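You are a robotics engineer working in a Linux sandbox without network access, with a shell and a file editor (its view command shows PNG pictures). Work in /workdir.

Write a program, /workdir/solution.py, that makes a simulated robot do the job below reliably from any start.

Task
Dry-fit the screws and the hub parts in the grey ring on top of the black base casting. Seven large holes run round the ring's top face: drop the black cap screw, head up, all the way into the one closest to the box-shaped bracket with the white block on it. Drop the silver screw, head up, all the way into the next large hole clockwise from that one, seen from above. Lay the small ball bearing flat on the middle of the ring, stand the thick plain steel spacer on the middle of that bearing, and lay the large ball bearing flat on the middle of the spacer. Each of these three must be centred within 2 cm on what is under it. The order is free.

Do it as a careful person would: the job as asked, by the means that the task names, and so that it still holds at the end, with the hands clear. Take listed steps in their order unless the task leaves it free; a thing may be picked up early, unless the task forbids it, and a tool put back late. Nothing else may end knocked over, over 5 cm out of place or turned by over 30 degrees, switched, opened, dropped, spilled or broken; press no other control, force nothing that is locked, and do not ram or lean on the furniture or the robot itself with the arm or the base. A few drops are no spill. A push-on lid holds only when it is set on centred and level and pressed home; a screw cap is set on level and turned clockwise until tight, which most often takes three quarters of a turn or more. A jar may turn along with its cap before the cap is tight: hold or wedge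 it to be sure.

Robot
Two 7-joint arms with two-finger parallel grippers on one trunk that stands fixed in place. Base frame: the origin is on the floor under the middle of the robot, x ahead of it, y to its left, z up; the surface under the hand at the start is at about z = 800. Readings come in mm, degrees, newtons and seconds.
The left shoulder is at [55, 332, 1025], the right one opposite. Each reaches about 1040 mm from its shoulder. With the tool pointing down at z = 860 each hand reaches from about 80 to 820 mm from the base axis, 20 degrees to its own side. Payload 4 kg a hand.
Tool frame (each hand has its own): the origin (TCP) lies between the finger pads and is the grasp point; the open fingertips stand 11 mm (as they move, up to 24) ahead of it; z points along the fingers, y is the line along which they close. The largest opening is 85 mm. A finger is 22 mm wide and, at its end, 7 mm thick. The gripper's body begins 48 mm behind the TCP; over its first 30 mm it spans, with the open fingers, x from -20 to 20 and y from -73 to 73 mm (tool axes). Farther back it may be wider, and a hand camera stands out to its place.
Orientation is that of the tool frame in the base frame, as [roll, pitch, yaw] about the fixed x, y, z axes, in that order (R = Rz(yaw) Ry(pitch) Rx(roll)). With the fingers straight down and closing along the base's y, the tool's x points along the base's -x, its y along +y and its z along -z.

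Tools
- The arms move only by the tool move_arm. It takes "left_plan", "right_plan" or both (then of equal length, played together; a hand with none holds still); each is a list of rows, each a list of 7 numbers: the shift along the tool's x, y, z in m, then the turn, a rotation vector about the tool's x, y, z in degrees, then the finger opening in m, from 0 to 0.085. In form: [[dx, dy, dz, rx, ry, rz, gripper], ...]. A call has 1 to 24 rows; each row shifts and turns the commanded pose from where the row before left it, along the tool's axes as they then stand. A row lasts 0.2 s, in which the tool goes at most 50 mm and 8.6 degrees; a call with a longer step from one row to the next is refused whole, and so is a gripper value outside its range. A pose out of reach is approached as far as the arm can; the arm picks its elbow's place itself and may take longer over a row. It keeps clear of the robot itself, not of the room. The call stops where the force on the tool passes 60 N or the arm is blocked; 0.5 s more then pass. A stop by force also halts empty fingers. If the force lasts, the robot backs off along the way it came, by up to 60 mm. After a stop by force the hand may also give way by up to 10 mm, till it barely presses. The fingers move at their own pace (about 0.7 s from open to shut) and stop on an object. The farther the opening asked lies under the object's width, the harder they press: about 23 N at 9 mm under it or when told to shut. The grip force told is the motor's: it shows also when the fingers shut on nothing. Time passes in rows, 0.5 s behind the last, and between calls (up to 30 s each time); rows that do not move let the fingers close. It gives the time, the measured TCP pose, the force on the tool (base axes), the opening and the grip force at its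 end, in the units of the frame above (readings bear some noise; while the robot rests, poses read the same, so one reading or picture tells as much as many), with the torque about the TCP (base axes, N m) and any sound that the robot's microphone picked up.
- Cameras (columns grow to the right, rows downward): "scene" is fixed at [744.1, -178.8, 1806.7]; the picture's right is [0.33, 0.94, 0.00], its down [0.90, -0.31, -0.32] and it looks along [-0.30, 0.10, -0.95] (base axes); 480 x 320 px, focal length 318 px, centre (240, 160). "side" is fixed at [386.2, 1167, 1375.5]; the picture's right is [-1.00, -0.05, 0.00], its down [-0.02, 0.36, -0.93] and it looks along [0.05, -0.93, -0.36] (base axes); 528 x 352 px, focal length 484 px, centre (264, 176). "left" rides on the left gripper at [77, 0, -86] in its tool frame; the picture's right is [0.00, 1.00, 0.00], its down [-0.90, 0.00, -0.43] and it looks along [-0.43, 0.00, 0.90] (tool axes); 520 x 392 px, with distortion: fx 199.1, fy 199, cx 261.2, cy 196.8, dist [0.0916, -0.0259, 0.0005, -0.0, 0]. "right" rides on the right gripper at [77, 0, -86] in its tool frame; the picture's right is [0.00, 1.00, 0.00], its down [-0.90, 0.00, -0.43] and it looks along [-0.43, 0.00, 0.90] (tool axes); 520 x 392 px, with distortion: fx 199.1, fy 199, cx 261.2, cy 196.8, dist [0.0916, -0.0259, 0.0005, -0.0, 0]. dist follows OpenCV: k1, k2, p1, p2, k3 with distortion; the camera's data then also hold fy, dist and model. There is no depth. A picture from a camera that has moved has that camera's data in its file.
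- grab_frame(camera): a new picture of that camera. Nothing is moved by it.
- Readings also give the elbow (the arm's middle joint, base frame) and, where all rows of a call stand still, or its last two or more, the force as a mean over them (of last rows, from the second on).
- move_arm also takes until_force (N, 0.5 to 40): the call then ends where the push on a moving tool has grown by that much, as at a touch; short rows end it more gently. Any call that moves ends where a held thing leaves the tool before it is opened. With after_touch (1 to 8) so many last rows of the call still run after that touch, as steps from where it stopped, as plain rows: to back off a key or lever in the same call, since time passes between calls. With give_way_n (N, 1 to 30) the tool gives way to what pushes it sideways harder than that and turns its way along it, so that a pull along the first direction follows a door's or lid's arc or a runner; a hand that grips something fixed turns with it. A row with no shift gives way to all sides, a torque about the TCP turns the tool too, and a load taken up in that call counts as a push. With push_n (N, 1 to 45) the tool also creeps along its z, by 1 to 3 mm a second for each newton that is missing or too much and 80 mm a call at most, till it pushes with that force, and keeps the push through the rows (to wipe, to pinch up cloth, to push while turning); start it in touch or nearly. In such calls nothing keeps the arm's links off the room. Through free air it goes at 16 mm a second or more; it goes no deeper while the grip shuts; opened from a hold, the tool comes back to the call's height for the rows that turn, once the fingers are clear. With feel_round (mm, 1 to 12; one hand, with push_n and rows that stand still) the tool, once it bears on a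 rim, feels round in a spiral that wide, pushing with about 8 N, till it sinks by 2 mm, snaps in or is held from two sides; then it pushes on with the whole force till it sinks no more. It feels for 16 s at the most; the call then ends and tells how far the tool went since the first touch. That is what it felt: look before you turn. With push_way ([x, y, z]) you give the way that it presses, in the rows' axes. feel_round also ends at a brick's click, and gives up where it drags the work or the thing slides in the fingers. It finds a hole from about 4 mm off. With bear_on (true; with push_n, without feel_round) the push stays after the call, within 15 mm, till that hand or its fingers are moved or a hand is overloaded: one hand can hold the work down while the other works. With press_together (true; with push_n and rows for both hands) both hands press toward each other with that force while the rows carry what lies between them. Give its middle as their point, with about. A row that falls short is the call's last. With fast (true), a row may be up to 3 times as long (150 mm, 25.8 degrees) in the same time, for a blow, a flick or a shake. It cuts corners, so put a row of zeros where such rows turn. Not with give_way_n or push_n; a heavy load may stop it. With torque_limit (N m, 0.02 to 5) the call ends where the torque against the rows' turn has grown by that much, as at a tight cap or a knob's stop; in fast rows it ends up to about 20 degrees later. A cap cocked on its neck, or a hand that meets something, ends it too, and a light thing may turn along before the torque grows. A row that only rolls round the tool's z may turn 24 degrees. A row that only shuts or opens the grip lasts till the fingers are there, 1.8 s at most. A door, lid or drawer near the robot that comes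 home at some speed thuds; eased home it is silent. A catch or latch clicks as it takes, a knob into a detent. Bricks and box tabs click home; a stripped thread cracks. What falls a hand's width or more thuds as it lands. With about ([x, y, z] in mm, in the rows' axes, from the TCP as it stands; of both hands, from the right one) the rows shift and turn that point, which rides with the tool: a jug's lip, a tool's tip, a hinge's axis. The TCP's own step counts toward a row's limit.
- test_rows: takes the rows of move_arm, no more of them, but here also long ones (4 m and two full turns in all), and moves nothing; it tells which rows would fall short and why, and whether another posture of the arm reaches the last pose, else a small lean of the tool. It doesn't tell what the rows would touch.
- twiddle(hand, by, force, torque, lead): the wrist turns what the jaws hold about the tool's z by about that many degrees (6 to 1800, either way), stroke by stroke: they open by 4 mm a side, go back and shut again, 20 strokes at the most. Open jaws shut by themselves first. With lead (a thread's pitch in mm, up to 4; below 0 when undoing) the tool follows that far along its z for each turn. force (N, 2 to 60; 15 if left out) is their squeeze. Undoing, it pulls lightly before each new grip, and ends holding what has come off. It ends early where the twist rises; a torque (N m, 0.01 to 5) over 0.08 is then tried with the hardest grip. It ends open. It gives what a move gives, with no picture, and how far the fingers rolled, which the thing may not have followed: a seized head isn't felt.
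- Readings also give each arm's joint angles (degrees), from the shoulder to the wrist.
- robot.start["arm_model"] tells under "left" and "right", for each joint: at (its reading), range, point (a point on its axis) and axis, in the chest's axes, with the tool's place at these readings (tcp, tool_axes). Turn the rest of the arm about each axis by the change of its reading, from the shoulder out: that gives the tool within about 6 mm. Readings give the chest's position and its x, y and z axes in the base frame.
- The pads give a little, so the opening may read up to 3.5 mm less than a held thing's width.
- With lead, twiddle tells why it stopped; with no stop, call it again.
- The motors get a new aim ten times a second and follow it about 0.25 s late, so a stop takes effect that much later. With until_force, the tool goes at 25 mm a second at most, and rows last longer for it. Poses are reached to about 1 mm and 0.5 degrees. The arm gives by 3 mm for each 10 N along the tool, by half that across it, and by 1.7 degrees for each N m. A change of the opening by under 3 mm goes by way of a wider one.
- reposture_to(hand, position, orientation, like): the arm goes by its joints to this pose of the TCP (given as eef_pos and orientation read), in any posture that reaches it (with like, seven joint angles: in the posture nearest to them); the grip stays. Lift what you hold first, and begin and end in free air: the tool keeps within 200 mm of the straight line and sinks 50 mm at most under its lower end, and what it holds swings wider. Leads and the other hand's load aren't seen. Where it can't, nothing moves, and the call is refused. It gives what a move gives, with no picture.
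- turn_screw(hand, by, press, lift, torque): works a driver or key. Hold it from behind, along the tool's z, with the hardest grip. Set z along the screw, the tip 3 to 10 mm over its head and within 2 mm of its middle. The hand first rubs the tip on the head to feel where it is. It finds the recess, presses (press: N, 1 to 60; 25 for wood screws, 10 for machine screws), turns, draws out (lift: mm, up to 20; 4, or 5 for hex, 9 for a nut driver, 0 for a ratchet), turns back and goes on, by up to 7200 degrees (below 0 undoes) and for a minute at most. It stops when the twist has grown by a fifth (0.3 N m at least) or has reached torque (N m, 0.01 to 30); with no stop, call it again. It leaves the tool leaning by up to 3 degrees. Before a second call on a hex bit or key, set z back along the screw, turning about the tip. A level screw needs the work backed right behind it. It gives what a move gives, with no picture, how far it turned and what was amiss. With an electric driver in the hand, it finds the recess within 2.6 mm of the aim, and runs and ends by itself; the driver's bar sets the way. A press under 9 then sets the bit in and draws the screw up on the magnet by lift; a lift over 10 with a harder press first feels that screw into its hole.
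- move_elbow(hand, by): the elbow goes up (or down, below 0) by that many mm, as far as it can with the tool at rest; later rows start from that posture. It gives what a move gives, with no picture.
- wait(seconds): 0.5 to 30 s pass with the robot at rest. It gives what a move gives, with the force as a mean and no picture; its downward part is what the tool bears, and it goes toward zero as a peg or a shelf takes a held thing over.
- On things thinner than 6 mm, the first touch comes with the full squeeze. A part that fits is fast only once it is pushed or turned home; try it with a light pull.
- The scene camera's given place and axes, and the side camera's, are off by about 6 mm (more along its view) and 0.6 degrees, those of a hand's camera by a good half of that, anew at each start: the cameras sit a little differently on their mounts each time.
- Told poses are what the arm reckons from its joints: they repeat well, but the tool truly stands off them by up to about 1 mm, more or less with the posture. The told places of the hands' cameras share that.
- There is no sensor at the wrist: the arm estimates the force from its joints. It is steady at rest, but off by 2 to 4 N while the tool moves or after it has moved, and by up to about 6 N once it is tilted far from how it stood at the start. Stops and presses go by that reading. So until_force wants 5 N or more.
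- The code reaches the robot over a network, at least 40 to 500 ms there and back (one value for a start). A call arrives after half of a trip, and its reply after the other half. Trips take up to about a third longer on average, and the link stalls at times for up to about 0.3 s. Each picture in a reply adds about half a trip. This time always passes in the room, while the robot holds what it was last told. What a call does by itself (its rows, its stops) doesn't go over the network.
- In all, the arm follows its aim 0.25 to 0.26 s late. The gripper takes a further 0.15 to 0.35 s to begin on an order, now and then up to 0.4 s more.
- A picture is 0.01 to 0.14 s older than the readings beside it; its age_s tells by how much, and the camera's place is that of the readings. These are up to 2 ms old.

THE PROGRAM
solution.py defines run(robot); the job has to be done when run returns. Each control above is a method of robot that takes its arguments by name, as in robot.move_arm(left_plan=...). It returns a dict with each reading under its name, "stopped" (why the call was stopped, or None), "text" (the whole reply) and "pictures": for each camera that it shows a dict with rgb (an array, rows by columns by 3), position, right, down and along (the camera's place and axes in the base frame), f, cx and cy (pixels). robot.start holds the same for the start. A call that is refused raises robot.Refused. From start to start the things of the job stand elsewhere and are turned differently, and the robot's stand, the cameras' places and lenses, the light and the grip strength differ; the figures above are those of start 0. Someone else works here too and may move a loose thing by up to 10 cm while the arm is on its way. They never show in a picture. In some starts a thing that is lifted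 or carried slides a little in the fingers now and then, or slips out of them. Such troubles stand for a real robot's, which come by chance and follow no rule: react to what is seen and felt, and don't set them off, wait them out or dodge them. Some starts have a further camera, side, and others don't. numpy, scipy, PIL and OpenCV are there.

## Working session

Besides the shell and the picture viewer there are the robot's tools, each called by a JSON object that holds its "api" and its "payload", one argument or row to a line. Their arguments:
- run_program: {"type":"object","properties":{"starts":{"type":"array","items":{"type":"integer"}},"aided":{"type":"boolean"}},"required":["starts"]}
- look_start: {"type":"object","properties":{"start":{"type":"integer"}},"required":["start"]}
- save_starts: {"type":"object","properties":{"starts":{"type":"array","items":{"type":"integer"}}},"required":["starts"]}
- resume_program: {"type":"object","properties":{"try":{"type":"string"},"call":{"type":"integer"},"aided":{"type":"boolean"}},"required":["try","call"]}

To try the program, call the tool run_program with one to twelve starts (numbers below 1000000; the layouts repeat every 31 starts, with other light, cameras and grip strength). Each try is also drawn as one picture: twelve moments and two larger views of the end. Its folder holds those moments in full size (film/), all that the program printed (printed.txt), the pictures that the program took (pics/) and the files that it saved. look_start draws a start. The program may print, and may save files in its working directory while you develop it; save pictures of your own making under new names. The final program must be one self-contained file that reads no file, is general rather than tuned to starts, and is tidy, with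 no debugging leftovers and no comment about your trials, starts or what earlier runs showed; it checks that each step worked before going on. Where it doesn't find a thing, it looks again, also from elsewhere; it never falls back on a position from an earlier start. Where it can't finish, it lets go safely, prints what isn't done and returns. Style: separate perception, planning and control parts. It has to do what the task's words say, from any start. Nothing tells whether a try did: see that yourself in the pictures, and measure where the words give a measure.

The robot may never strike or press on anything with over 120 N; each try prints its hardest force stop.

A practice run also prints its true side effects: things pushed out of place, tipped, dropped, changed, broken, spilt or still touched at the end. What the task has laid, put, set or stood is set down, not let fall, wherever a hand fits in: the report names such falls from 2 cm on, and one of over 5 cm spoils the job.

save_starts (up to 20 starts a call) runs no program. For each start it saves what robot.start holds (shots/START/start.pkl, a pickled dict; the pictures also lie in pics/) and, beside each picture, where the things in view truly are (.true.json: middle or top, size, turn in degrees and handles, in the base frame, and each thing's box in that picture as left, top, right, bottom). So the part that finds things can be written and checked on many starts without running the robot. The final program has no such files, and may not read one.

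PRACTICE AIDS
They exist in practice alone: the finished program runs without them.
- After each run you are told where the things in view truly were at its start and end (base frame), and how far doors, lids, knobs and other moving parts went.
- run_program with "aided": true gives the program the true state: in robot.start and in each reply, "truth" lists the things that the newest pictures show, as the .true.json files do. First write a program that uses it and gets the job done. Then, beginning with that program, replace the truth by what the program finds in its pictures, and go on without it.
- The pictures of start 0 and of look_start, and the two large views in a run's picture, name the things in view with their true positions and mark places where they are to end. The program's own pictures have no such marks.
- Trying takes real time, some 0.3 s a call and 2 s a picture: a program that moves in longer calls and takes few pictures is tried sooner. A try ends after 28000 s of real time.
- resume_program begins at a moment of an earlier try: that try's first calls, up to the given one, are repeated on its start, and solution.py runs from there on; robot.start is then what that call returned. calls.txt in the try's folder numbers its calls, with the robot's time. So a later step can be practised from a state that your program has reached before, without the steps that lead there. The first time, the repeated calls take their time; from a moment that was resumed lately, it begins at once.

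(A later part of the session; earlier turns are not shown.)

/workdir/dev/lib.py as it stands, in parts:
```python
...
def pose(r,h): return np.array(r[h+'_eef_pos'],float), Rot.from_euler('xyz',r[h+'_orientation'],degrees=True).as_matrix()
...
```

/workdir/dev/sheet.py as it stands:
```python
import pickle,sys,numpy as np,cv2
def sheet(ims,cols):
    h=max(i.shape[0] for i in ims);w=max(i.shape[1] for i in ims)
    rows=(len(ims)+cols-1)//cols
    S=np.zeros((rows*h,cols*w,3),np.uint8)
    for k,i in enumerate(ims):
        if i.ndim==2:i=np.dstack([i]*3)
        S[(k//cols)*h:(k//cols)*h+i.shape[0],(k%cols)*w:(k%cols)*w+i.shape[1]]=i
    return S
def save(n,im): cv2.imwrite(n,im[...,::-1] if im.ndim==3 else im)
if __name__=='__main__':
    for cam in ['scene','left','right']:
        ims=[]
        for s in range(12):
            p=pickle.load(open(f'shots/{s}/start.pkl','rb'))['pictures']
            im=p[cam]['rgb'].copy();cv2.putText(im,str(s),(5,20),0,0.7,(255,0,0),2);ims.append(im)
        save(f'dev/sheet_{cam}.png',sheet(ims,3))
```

View /workdir/dev/z.png

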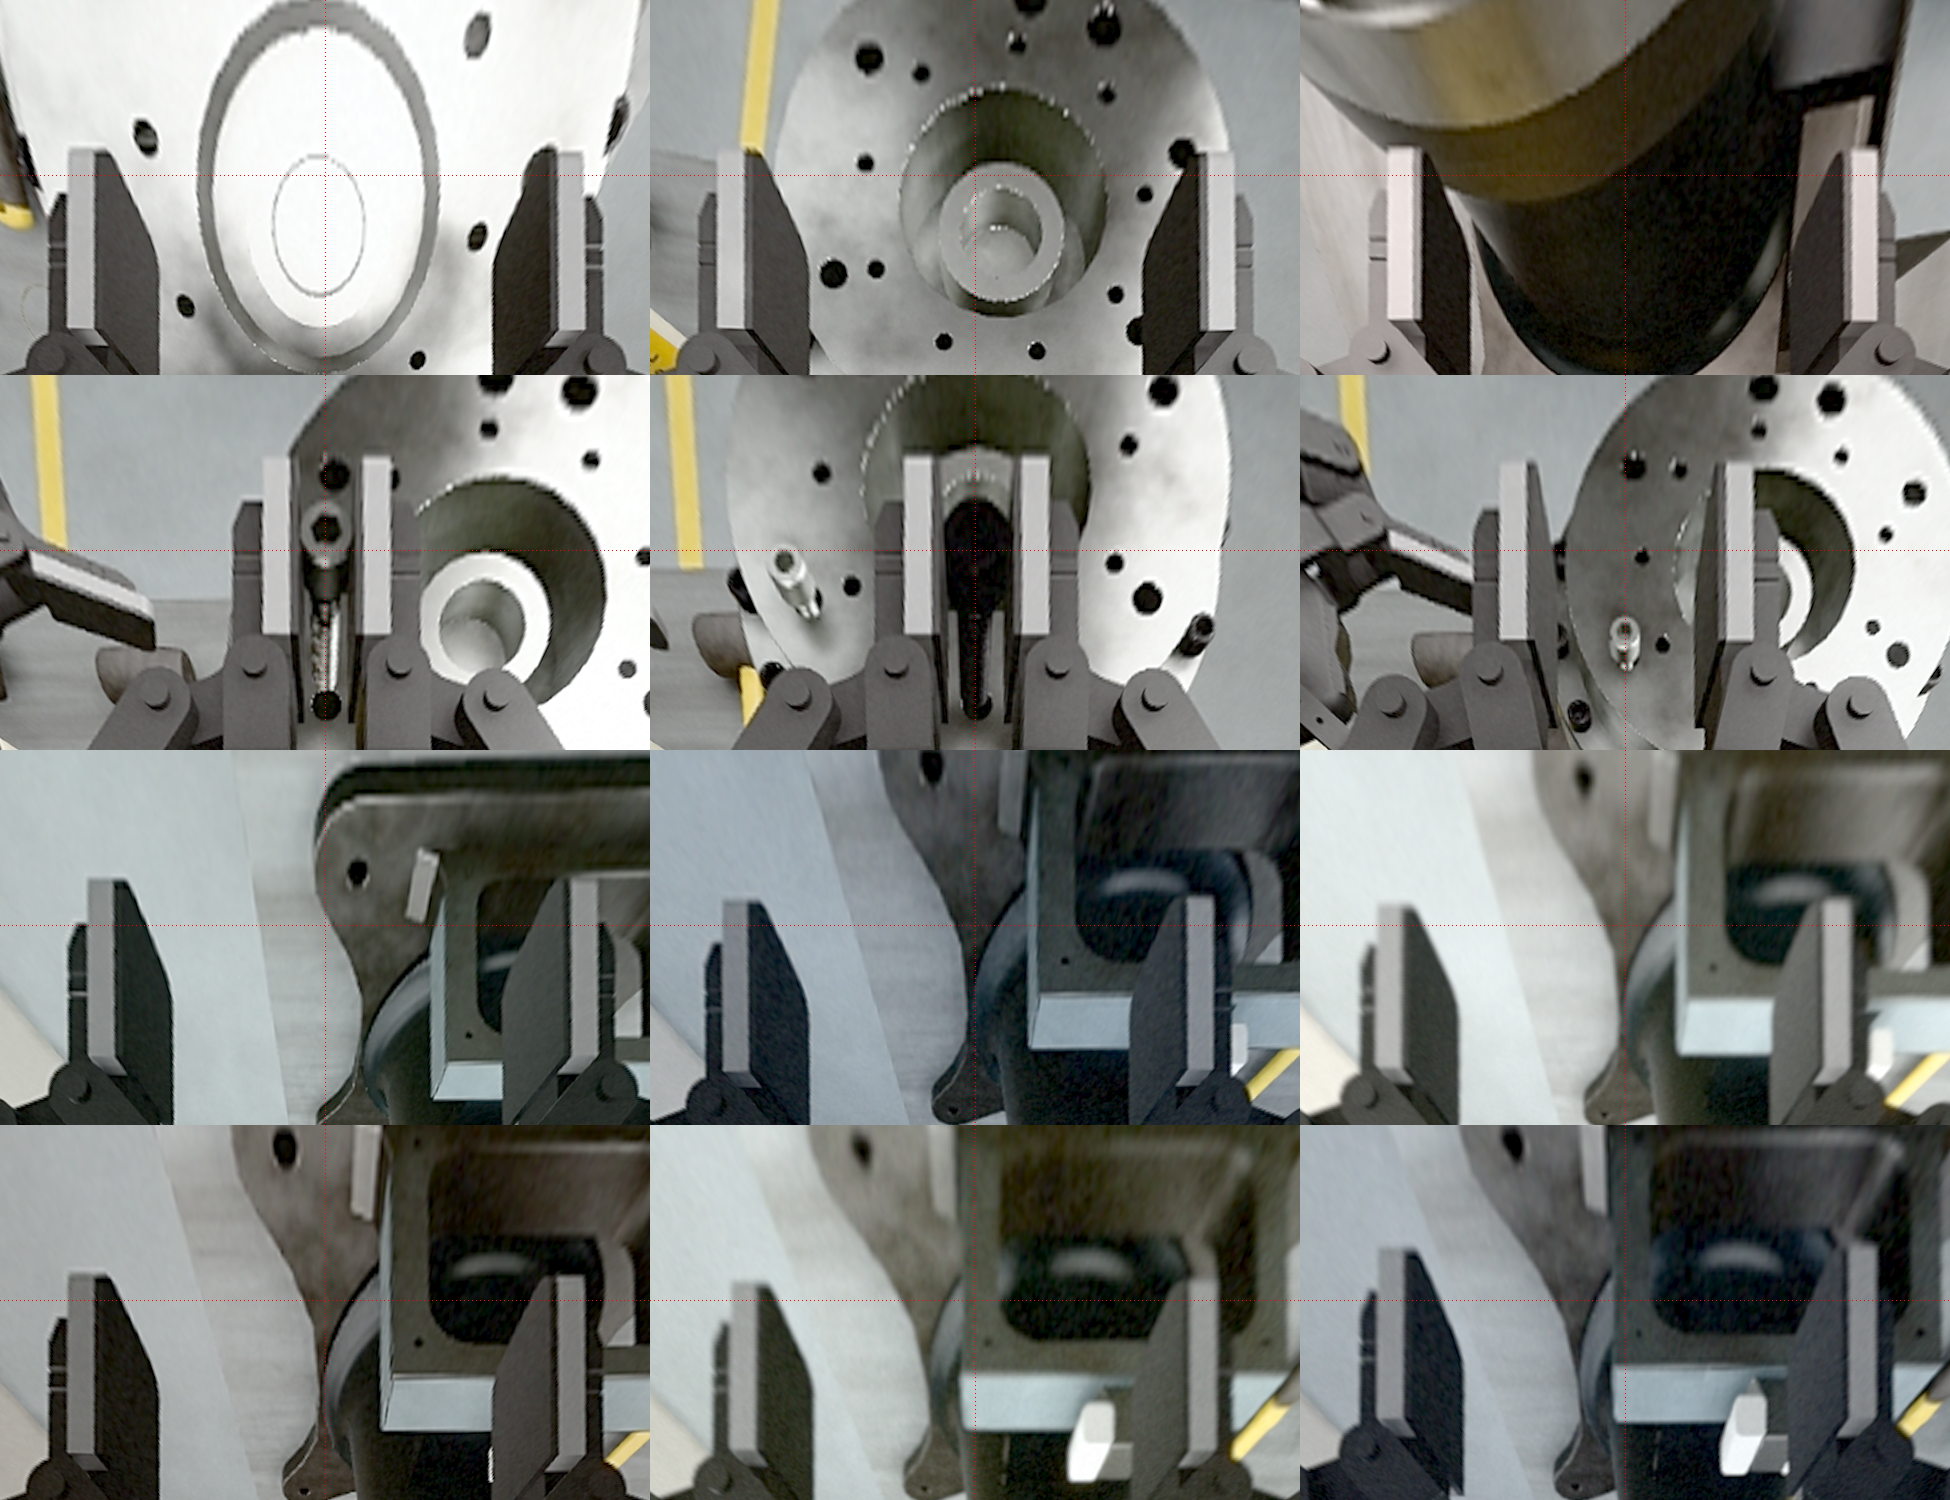

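```bash
cd /workdir; mkdir -p src; cat > src/00_head.py <<'E'
"""Dry-fit two screws and a bearing-spacer-bearing stack on the ring of the base casting.

The right hand fetches and sets every thing; the left hand lends its camera while a screw is
lined up with its hole. Lengths are in mm and angles in degrees, in the base frame unless said
otherwise. The file has four parts: perception, planning, control and the job itself.
"""
import copy
from dataclasses import dataclass

import cv2
import numpy as np
from scipy import ndimage, optimize
from scipy.spatial.transform import Rotation

UP = np.array([0.0, 0.0, 1.0])


def turn(axis, angle):
    return Rotation.from_euler(axis, angle, degrees=True).as_matrix()


def heading(azimuth):
    """The level unit vector(s) at that azimuth."""
    a = np.radians(azimuth)
    return np.stack([np.cos(a), np.sin(a), np.zeros_like(a)], -1)


def azimuth_of(vector):
    return float(np.degrees(np.arctan2(vector[1], vector[0])))


def nearest_turn(angle, middle):
    """The same angle, within half a turn of middle."""
    return middle + (angle - middle + 180) % 360 - 180


def angle_between(axes, other):
    return float(np.degrees(Rotation.from_matrix(axes.T @ other).magnitude()))


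def level_distance(a, b):
    return float(np.hypot(a[0] - b[0], a[1] - b[1]))


E
cat > src/10_view.py <<'E'
# ------------------------------------------------------------------------------------------------
# Perception
# ------------------------------------------------------------------------------------------------

class View:
    """A picture with the pose and lens of its camera."""

    def __init__(self, picture):
        self.rgb = np.asarray(picture["rgb"], np.float32)
        self.grey = self.rgb.mean(axis=2)
        self.log = np.log(self.grey + 15)
        self.clear = np.ones_like(self.grey)
        self.place = np.array(picture["position"], float)
        axes = np.array([picture["right"], picture["down"], picture["along"]], float).T
        self.axes = Rotation.from_matrix(axes).as_matrix()
        self.focal = np.array([picture["f"], picture.get("fy", picture["f"])], float)
        self.centre = np.array([picture["cx"], picture["cy"]], float)
        self.distortion = np.array(picture.get("dist", np.zeros(5)), float)

    def posed(self, place, axes):
        """The same picture, taken to be from another camera pose."""
        view = copy.copy(self)
        view.place, view.axes = place, axes
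        return view

    def project(self, points):
        """Pixels of points; those behind or far beside the camera land outside the picture."""
        local = (np.asarray(points, float) - self.place) @ self.axes
        depth = np.maximum(local[..., 2], 1e-3)
        x, y = np.clip(local[..., 0] / depth, -9, 9), np.clip(local[..., 1] / depth, -9, 9)
        k1, k2, p1, p2, k3 = self.distortion
        r2 = np.minimum(x * x + y * y, 3.0)
        gain = 1 + r2 * (k1 + r2 * (k2 + r2 * k3))
        bent = [x * gain + 2 * p1 * x * y + p2 * (r2 + 2 * x * x),
                y * gain + 2 * p2 * x * y + p1 * (r2 + 2 * y * y)]
        return np.stack(bent, -1) * self.focal + self.centre

    def sample(self, layer, points):
        """Values of one of this view's layers (grey, log, clear, ...) at points in space."""
        pixels = self.project(points)
        return ndimage.map_coordinates(layer, [pixels[..., 1], pixels[..., 0]], order=1,
                                       mode="nearest")

    def sees(self, points):
        """Which points lie in the picture and not behind the fingers."""
        pixels = self.project(points)
        return ndimage.map_coordinates(self.clear, [pixels[..., 1], pixels[..., 0]], order=0) > 0.5

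    def pixel_size(self, point):
        return max(float((point - self.place) @ self.axes[:, 2]), 50.0) / self.focal[0]


def level_grid(low, high, z, step):
    """Points of a level plane; rows run along x and columns along y."""
    x, y = np.meshgrid(np.arange(low[0], high[0], step), np.arange(low[1], high[1], step),
                       indexing="ij")
    return np.stack([x, y, np.full(x.shape, z)], -1).astype(float)


def lattice(*values):
    """Every combination of the given values, one to a row."""
    return np.stack(np.meshgrid(*values, indexing="ij"), -1).reshape(-1, len(values)).astype(float)


def climb(score, start, steps, rounds=6):
    """Maximise score, a function of many rows of parameters, on ever finer lattices."""
    best, steps = np.array(start, float), np.array(steps, float)
    around = lattice(*[(0, -1, 1, -2, 2)] * len(best))
    for _ in range(rounds):
        rows = best + around * steps
        scores = score(rows)
        best, steps = rows[np.argmax(scores)], steps / 2
    return best, float(scores.max())


def peaks(score, spacing, count):
    """Indices of the highest local maxima of a map."""
    rows, columns = np.nonzero((score == ndimage.maximum_filter(score, spacing)) & (score > 0))
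    order = np.argsort(-score[rows, columns])[:count]
    return list(zip(rows[order], columns[order]))


# The hand in its own camera

def pad_edges(opening):
    """Pairs of tool-frame points just inside and just outside the light side of both pads."""
    inner, outer = opening / 2 + PAD_SIDE_Y
    back = finger_reach(opening) - PAD_LENGTH
    edges = [(inner, back + z, 1, 0) for z in np.linspace(3, 30, 12)]
    edges += [(outer, back + z, -1, 0) for z in np.linspace(3, 23, 8)]
    edges += [(y, back, 0, 1.5) for y in np.linspace(inner + 1, outer - 1, 6)]
    edges = np.array(edges + [(-y, z, -dy, dz) for y, z, dy, dz in edges])
    points = np.insert(edges[:, :2], 0, FINGER_WIDTH / 2, axis=1)
    inward = np.insert(edges[:, 2:], 0, 0, axis=1)
    return points, inward


def fit_camera_mount(view, opening, near=None):
    """The camera's place in the tool frame, from where it sees the pads; None if it doesn't."""
    points, inward = pad_edges(opening)
    view = view.posed(np.zeros(3), CAMERA_AXES)

    def contrast(places, gap):
        seen = points - places[:, None]
        step = view.sample(view.log, seen + gap * inward) - view.sample(view.log, seen - gap * inward)
        return np.tanh(step).mean(axis=1)

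    if near is None:
        places = CAMERA_PLACE + lattice(*[np.arange(-10, 10.5)] * 3)
        near = places[np.argmax(contrast(places, 1.3))]
    place, score = climb(lambda places: contrast(places, 0.6), near, [0.5] * 3, rounds=5)
    return place if score > 0.25 else None


def mask_hand(view, mount, opening):
    """Mark the pixels that the camera's own gripper covers."""
    own = view.posed(mount, CAMERA_AXES)
    half, tip = opening / 2, finger_reach(opening)
    finger = lattice((-12, 12), (half - 1, half + 14), (tip + 1, tip - 42))
    links = np.vstack([lattice((-19, 19), (half - 3, half + 32), (tip - 40, tip - 50)),
                       lattice((-19, 19), (8, 72), (-68,))])
    palm = lattice((-20, 20), (-36, 36), (-48, -70))
    for solid in (finger, links, finger * [1, -1, 1], links * [1, -1, 1], palm):
        outline = cv2.convexHull(own.project(solid).round().astype(np.int32))
        cv2.fillConvexPoly(view.clear, outline, 0)


E
cat > src/05_shapes.py <<'E'
# ------------------------------------------------------------------------------------------------
# Shapes of the hand and of the things
# ------------------------------------------------------------------------------------------------

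OPEN = 85.0
FINGER_WIDTH = 22.0
PAD_LENGTH = 39.5
PAD_SIDE_Y = np.array([1.6, 6.9])  # the light side of a pad, outward from its gripping face
CAMERA_PLACE = np.array([77.0, 0.0, -86.0])
CAMERA_AXES = turn("z", 90) @ turn("x", -25.5)

BENCH_Z = 800.0
RING_HEIGHT = 334.0
HUB_DEPTH = 10.0
HOLE_DEPTH = 26.0
# Holes in the ring's face as x, y, radius about its middle: the seven large ones come first.
RING_HOLES = np.array([
    [-70.0, 0.0, 5.5], [-35.0, 61.0, 5.5], [41.0, 57.0, 5.5], [71.0, 2.0, 6.5], [65.5, -27.0, 6.5],
    [29.5, -64.0, 5.5], [-35.0, -61.0, 5.5], [-52.0, 15.0, 3.4], [-30.0, 45.0, 3.4],
    [5.5, 54.0, 3.4], [39.0, 38.0, 3.4], [54.0, 4.0, 3.4], [44.0, -32.0, 3.4], [13.0, -53.0, 3.4],
    [-23.5, -49.0, 3.4], [-49.5, -22.5, 3.4]])
LARGE_HOLES = 7


def finger_reach(opening):
    """How far the fingertips stand ahead of the TCP: they swing forward as they shut."""
    return float(np.sqrt(57.15 ** 2 - (opening / 2 - 5.5) ** 2)) - 32.6


E
cat > src/20_ring.py <<'E'
# The ring

@dataclass
class Ring:
    middle: np.ndarray
    yaw: float

    def to_base(self, points):
        return np.asarray(points, float) @ turn("z", self.yaw).T + self.middle

    def to_own(self, points):
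        return (np.asarray(points, float) - self.middle) @ turn("z", self.yaw)

    @property
    def holes(self):
        return self.to_base(RING_HOLES * [1, 1, 0])


def search_ring(view):
    """Likely poses of the ring, best first: where its pattern of holes fits dark spots."""
    step, pad = 2.0, 40
    grid = level_grid((380, -620), (1000, 320), BENCH_Z + RING_HEIGHT, step)
    top = cv2.GaussianBlur(view.sample(view.log, grid), (0, 0), 0.8)
    around = [np.roll(top, np.round(5 * way[:2]).astype(int), (0, 1))
              for way in heading(np.arange(0, 360, 45))]
    spots = np.tanh(4 * np.maximum(np.min(around, axis=0) - top, 0)) * view.sees(grid)
    spots = np.pad(cv2.GaussianBlur(spots, (0, 0), 1.0), pad)
    best, best_yaw = np.zeros_like(top), np.zeros_like(top)
    for yaw in range(-180, 180, 3):
        shifts = np.round(Ring(np.zeros(3), yaw).holes[:, :2] / step).astype(int) + pad
        score = sum(spots[i:i + top.shape[0], j:j + top.shape[1]] for i, j in shifts)
        best_yaw[score > best] = yaw
        best = np.maximum(best, score)
    return [Ring(grid[index], float(best_yaw[index])) for index in peaks(best, 9, 3)]


def fit_hole(view, guess, radius, reach):
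    """The middle of a dark hole near guess, or None where its rim isn't seen nearly all round."""
    spokes = heading(np.arange(0, 360, 15))
    if not view.sees(guess + radius * spokes).all():
        return None
    stretch = np.linalg.norm(view.project(guess + spokes) - view.project(guess), axis=1)
    gap = np.clip(1.0 / stretch, 0.7, 0.6 * radius)[:, None]
    layer = np.sqrt(view.grey)

    def rim(shifts, layer):
        middles = guess + np.insert(shifts, 2, 0, axis=1)[:, None]
        return (view.sample(layer, middles + (radius + gap) * spokes)
                - view.sample(layer, middles + (radius - gap) * spokes))

    shifts = lattice(*[np.arange(-reach, reach + 0.1, 0.75)] * 2)
    start = shifts[np.argmax(np.tanh(2 * rim(shifts, view.log)).mean(axis=1))]
    shift, _ = climb(lambda rows: rim(rows, layer).mean(axis=1), start, [0.4, 0.4], rounds=5)
    if np.percentile(rim(shift[None], view.log), 20) < 0.08:
        return None
    return guess + np.append(shift, 0)


def register(view, ring, reach=6.0, skip=()):
    """The view with its camera pose corrected so that it shows the holes where ring has them.

    None if too few holes agree. Holes whose numbers are in skip are left out.
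    """
    told = view

    def posed(change):
        return told.posed(told.place + change[:3],
                          Rotation.from_rotvec(change[3:], degrees=True).as_matrix() @ told.axes)

    for span, tolerance in ((reach, 2.0), (2.25, 0.8)):
        pairs = [(hole, fit_hole(view, hole, radius, span))
                 for number, (hole, radius) in enumerate(zip(ring.holes, RING_HOLES[:, 2]))
                 if number not in skip]
        pairs = [(hole, view.project(seen)) for hole, seen in pairs if seen is not None]
        if len(pairs) < 5:
            return None
        holes, pixels = map(np.array, zip(*pairs))

        def misfit(change):
            return np.append((posed(change).project(holes) - pixels).ravel() / 0.15,
                             change / [8, 8, 8, 0.4, 0.4, 0.4])

        view = posed(optimize.least_squares(misfit, np.zeros(6), loss="soft_l1").x)
        view.agreeing = int((np.linalg.norm(view.project(holes) - pixels, axis=1) < tolerance).sum())
        view.pairs = holes, pixels #DEV
        if view.agreeing < max(5, 0.6 * len(holes)):
            return None
    return view


def refine_ring(view, ring, reach=6.0, least=8):
    """The ring's pose as this view's camera sees it, or None unless least holes bear it out."""
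    fitted = register(view, ring, reach)
    if fitted is None or fitted.agreeing < least:
        return None
    back = view.axes @ fitted.axes.T
    return Ring(view.place + back @ (ring.middle - fitted.place),
                azimuth_of(back @ heading(ring.yaw)))


E
cat > dev/mod.py <<'E'
import glob,pickle,json,sys,time
sys.path.insert(0,'/workdir/dev')
from sheet import sheet,save
for _f in sorted(glob.glob('/workdir/src/[0-8]*.py')): exec(compile(open(_f).read(),_f,'exec'))
np.set_printoptions(precision=2,suppress=True,linewidth=170)
def start(s): return pickle.load(open(f'/workdir/shots/{s}/start.pkl','rb'))
def start_truth(s):
    T={}
    for f in glob.glob(f'/workdir/shots/{s}/pics/*.true.json'):
        for t in json.load(open(f))['things']: T[t['name']]=t
    return T
E
python3 - <<'E'
import sys;sys.path.insert(0,'/workdir/dev')
from mod import *
M=[]
for s in range(31):
    st=start(s)
    for h in ['left','right']:
        m=fit_camera_mount(View(st['pictures'][h]),85.1)
        if m is None: print('none',s,h)
        else: M.append(m-CAMERA_PLACE)
M=np.array(M);print(M.mean(0),M.std(0),np.abs(M).max(0),M[6:8])
log=pickle.load(open('/workdir/runs/004_start3/log.pkl','rb'))
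for i,(h,p,rl,ll,tr) in enumerate(log):
    r=rl if rl['time']>ll['time'] else ll
    v=View(p);m=fit_camera_mount(v,r[h+'_width'])
    out=None
    if m is not None:
        R=Rotation.from_euler('xyz',r[h+'_orientation'],degrees=True).as_matrix()
        v=v.posed(r[h+'_eef_pos']+R@m,R@CAMERA_AXES);mask_hand(v,m,r[h+'_width'])
        t=time.time();g=Ring(np.array([670,-200,1134.]),0);out=refine_ring(v,g,least=5);f=register(v,g)
        if f: out=(out,f.agreeing,np.sqrt(((f.project(f.pairs[0])-f.pairs[1])**2).mean()).round(2),round(time.time()-t,2))
    print(i,h,r[h+'_width'],m,out)
log=pickle.load(open('/workdir/runs/006_start3/log.pkl','rb'))
t=time.time();v=View(log[0][1]);c=search_ring(v);print(c,time.time()-t,refine_ring(v,c[0]))
E
```

```text
[-0.13 -0.15 -2.05] [2.4  2.21 4.25] [ 6.66  5.25 10.44] [[ 0.41 -1.41  0.12]
 [-3.06 -0.19  7.22]]
0 right 85.1 [ 73.81  -0.12 -80.72] (Ring(middle=array([ 668.38, -200.12, 1133.63]), yaw=0.2749494513265288), 11, np.float64(0.26), 0.24)
1 right 85.1 [ 73.81  -0.12 -80.69] (Ring(middle=array([ 668.85, -200.66, 1134.02]), yaw=0.21042511978781747), 11, np.float64(0.26), 0.25)
2 right 85.1 [ 73.81  -0.12 -80.72] (Ring(middle=array([ 668.35, -199.01, 1134.03]), yaw=0.2222872706793512), 12, np.float64(0.32), 0.23)
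3 right 85.1 [ 73.84  -0.16 -81.66] (Ring(middle=array([ 667.4 , -200.34, 1132.76]), yaw=0.2983068928851332), 13, np.float64(0.2), 0.26)
4 right 85.1 [ 73.81  -0.12 -80.69] (Ring(middle=array([ 668.75, -200.06, 1134.35]), yaw=0.0019299619735642269), 9, np.float64(0.3), 0.22)
5 right 85.1 [ 73.94  -0.19 -78.75] None
6 right 40.3 [ 73.97  -0.19 -80.88] None
7 right 40.3 [ 74.03  -0.25 -79.38] None
8 right 12.5 [ 78.16  -0.25 -84.94] None
9 right 12.5 [ 78.16  -0.25 -84.94] None
10 right 12.5 [ 78.19  -0.25 -84.94] (Ring(middle=array([ 669.95, -200.96, 1139.1 ]), yaw=0.34645084889419375), 12, np.float64(0.2), 0.24)
11 left 85.1 [ 78.69  -2.28 -87.44] (Ring(middle=array([ 670.97, -198.16, 1136.26]), yaw=0.31596087409821805), 16, np.float64(0.19), 0.28)
12 right 12.5 [ 80.62  -0.28 -88.06] (Ring(middle=array([ 661.02, -199.4 , 1140.57]), yaw=0.3254015308109552), 7, np.float64(0.28), 0.22)
13 left 85.1 [ 78.69  -2.28 -87.44] (Ring(middle=array([ 670.96, -198.25, 1136.37]), yaw=0.3120048028340525), 14, np.float64(0.19), 0.31)
14 right 12.5 [ 80.59  -0.28 -88.06] (Ring(middle=array([ 661.61, -199.85, 1140.59]), yaw=0.2817700629173363), 10, np.float64(0.28), 0.29)
15 left 85.1 [ 78.69  -2.28 -87.44] (Ring(middle=array([ 671.03, -198.81, 1136.05]), yaw=0.1702803050905703), 11, np.float64(0.21), 0.29)
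16 right 35.0 [ 74.56  -0.25 -82.06] (Ring(middle=array([ 666.81, -199.76, 1133.89]), yaw=0.3130373875492381), 9, np.float64(0.38), 0.24)
17 right 35.0 [ 74.56  -0.22 -82.06] (Ring(middle=array([ 667.63, -199.37, 1132.13]), yaw=0.3343154859308166), 9, np.float64(0.47), 0.22)
18 left 85.1 [ 78.69  -2.28 -87.44] (Ring(middle=array([ 670.85, -198.17, 1136.16]), yaw=0.23617591794962253), 14, np.float64(0.2), 0.3)
19 right 85.1 [ 73.91  -0.12 -80.78] None
20 right 40.3 [ 74.03  -0.19 -80.94] None
21 right 40.3 [ 74.19  -0.19 -78.69] None
22 right 15.6 [ 77.94  -0.25 -83.53] None
23 right 15.6 [ 77.94  -0.22 -83.44] None
24 right 15.6 [ 77.25  -0.25 -83.94] (Ring(middle=array([ 669.27, -200.98, 1136.95]), yaw=0.28981356388041757), 11, np.float64(0.18), 0.16)
25 left 85.1 [ 78.69  -2.28 -87.44] (Ring(middle=array([ 671.19, -197.6 , 1135.84]), yaw=0.22557292634683776), 14, np.float64(0.22), 0.23)
26 right 15.6 [ 79.59  -0.28 -87.06] (Ring(middle=array([ 662.12, -198.71, 1139.14]), yaw=0.3226855125154407), 11, np.float64(0.27), 0.16)
27 left 85.1 [ 78.69  -2.28 -87.44] (Ring(middle=array([ 671.04, -198.07, 1135.95]), yaw=0.3065502220826882), 13, np.float64(0.28), 0.18)
28 right 15.6 [ 79.59  -0.28 -87.06] (Ring(middle=array([ 662.74, -199.34, 1138.84]), yaw=0.25703972328887603), 12, np.float64(0.25), 0.14)
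29 left 85.1 [ 78.69  -2.28 -87.44] (Ring(middle=array([ 671.22, -198.05, 1136.19]), yaw=0.27582355431596645), 14, np.float64(0.18), 0.2)
30 right 35.3 [ 74.56  -0.19 -82.06] (Ring(middle=array([ 667.58, -199.57, 1133.12]), yaw=0.3622980928379642), 8, np.float64(0.19), 0.13)
31 right 35.3 [ 74.56  -0.22 -82.06] (Ring(middle=array([ 666.88, -199.1 , 1133.07]), yaw=0.4309523471814369), 8, np.float64(0.17), 0.13)
32 left 85.1 [ 78.66  -2.25 -87.41] (Ring(middle=array([ 671.09, -198.02, 1136.02]), yaw=0.109460674682521), 14, np.float64(0.21), 0.18)
[Ring(middle=array([ 672., -198., 1134.]), yaw=0.0), Ring(middle=array([ 636., -242., 1134.]), yaw=6.0), Ring(middle=array([ 612., -180., 1134.]), yaw=135.0)] 0.14715337753295898 Ring(middle=array([ 667.56, -200.18, 1138.01]), yaw=0.07739490995462502)
```

```bash
cd /workdir; python3 - <<'E'
import sys;sys.path.insert(0,'/workdir/dev')
from mod import *
m=np.array([73.81,-0.12,-81.2])
def view(e):
    h,p,rl,ll,tr=e;r=rl if rl['time']>ll['time'] else ll
    R=Rotation.from_euler('xyz',r[h+'_orientation'],degrees=True).as_matrix()
    v=View(p).posed(r[h+'_eef_pos']+R@m,R@CAMERA_AXES);mask_hand(v,m,r[h+'_width']);return v,{t['name']:t for t in tr},r
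ims=[]
def top(v,c,z,half=50,res=0.25):
    g=level_grid(c-half,c+half,z,res);return np.dstack([v.sample(v.rgb[...,k],g) for k in range(3)]).astype(np.uint8)
L5=pickle.load(open('runs/005_start3/log.pkl','rb'));L4=pickle.load(open('runs/004_start3/log.pkl','rb'));L6=pickle.load(open('runs/006_start3/log.pkl','rb'))
for n,z in [('small ball bearing',815),('large ball bearing',818),('large steel spacer',834),('zinc screw',805),('cap screw',806)]:
    k=0
    for e in L6+L5+L4:
        if e[0]!='right':continue
        v,T,r=view(e)
        if n not in T: continue
        c=np.array(T[n]['centre'])
        if level_distance(c,r['right_eef_pos'])<70 and 840<r['right_eef_pos'][2]<960 and r['right_width']>39 and c[2]<820 and k<(4 if 'spacer' in n else 2):
            ims.append(top(v,c,z));k+=1
            if 'bearing' in n and r['right_eef_pos'][2]<880:
                c[2]=z;rr=np.arange(8,44,0.5);sp=heading(np.arange(0,360,10))
                def sc(rows): return np.array([np.abs(np.diff(v.sample(v.grey,c+np.append(d,0)+rr[:,None,None]*sp).mean(1))**2).sum() for d in rows])
                d,_=climb(sc,[0,0],[1,1]);pr=v.sample(v.grey,c+np.append(d,0)+rr[:,None,None]*sp).mean(1)
                print(n,d,' '.join('%g:%d'%x for x in zip(rr,pr)))
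for e in [L4[5],L4[12],L6[7]]:
    v,T,r=view(e);im=v.rgb.astype(np.uint8).copy();im[...,0][v.clear<0.5]=150;ims.append(cv2.resize(im,(400,302)))
save('dev/z.png',sheet(ims,4))
E
```

```text
small ball bearing [ 0.09 -1.31] 8:33 8.5:31 9:30 9.5:29 10:30 10.5:31 11:32 11.5:30 12:39 12.5:67 13:104 13.5:145 14:174 14.5:179 15:177 15.5:178 16:178 16.5:144 17:75 17.5:31 18:27 18.5:30 19:31 19.5:31 20:31 20.5:29 21:26 21.5:42 22:111 22.5:186 23:199 23.5:192 24:188 24.5:184 25:169 25.5:128 26:100 26.5:100 27:104 27.5:105 28:105 28.5:106 29:108 29.5:109 30:111 30.5:112 31:114 31.5:115 32:116 32.5:117 33:117 33.5:118 34:119 34.5:120 35:121 35.5:121 36:122 36.5:123 37:124 37.5:125 38:126 38.5:127 39:128 39.5:128 40:129 40.5:130 41:130 41.5:131 42:131 42.5:132 43:133 43.5:133
large ball bearing [-1.19 -1.31] 8:79 8.5:78 9:77 9.5:75 10:74 10.5:73 11:71 11.5:70 12:68 12.5:65 13:63 13.5:60 14:57 14.5:54 15:51 15.5:49 16:48 16.5:47 17:47 17.5:46 18:47 18.5:48 19:47 19.5:52 20:76 20.5:106 21:146 21.5:189 22:200 22.5:198 23:197 23.5:197 24:197 24.5:197 25:199 25.5:201 26:187 26.5:111 27:46 27.5:37 28:40 28.5:40 29:40 29.5:39 30:38 30.5:38 31:38 31.5:38 32:37 32.5:37 33:34 33.5:35 34:70 34.5:143 35:186 35.5:187 36:183 36.5:181 37:180 37.5:180 38:179 38.5:180 39:175 39.5:146 40:114 40.5:113 41:117 41.5:117 42:118 42.5:119 43:121 43.5:122
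```

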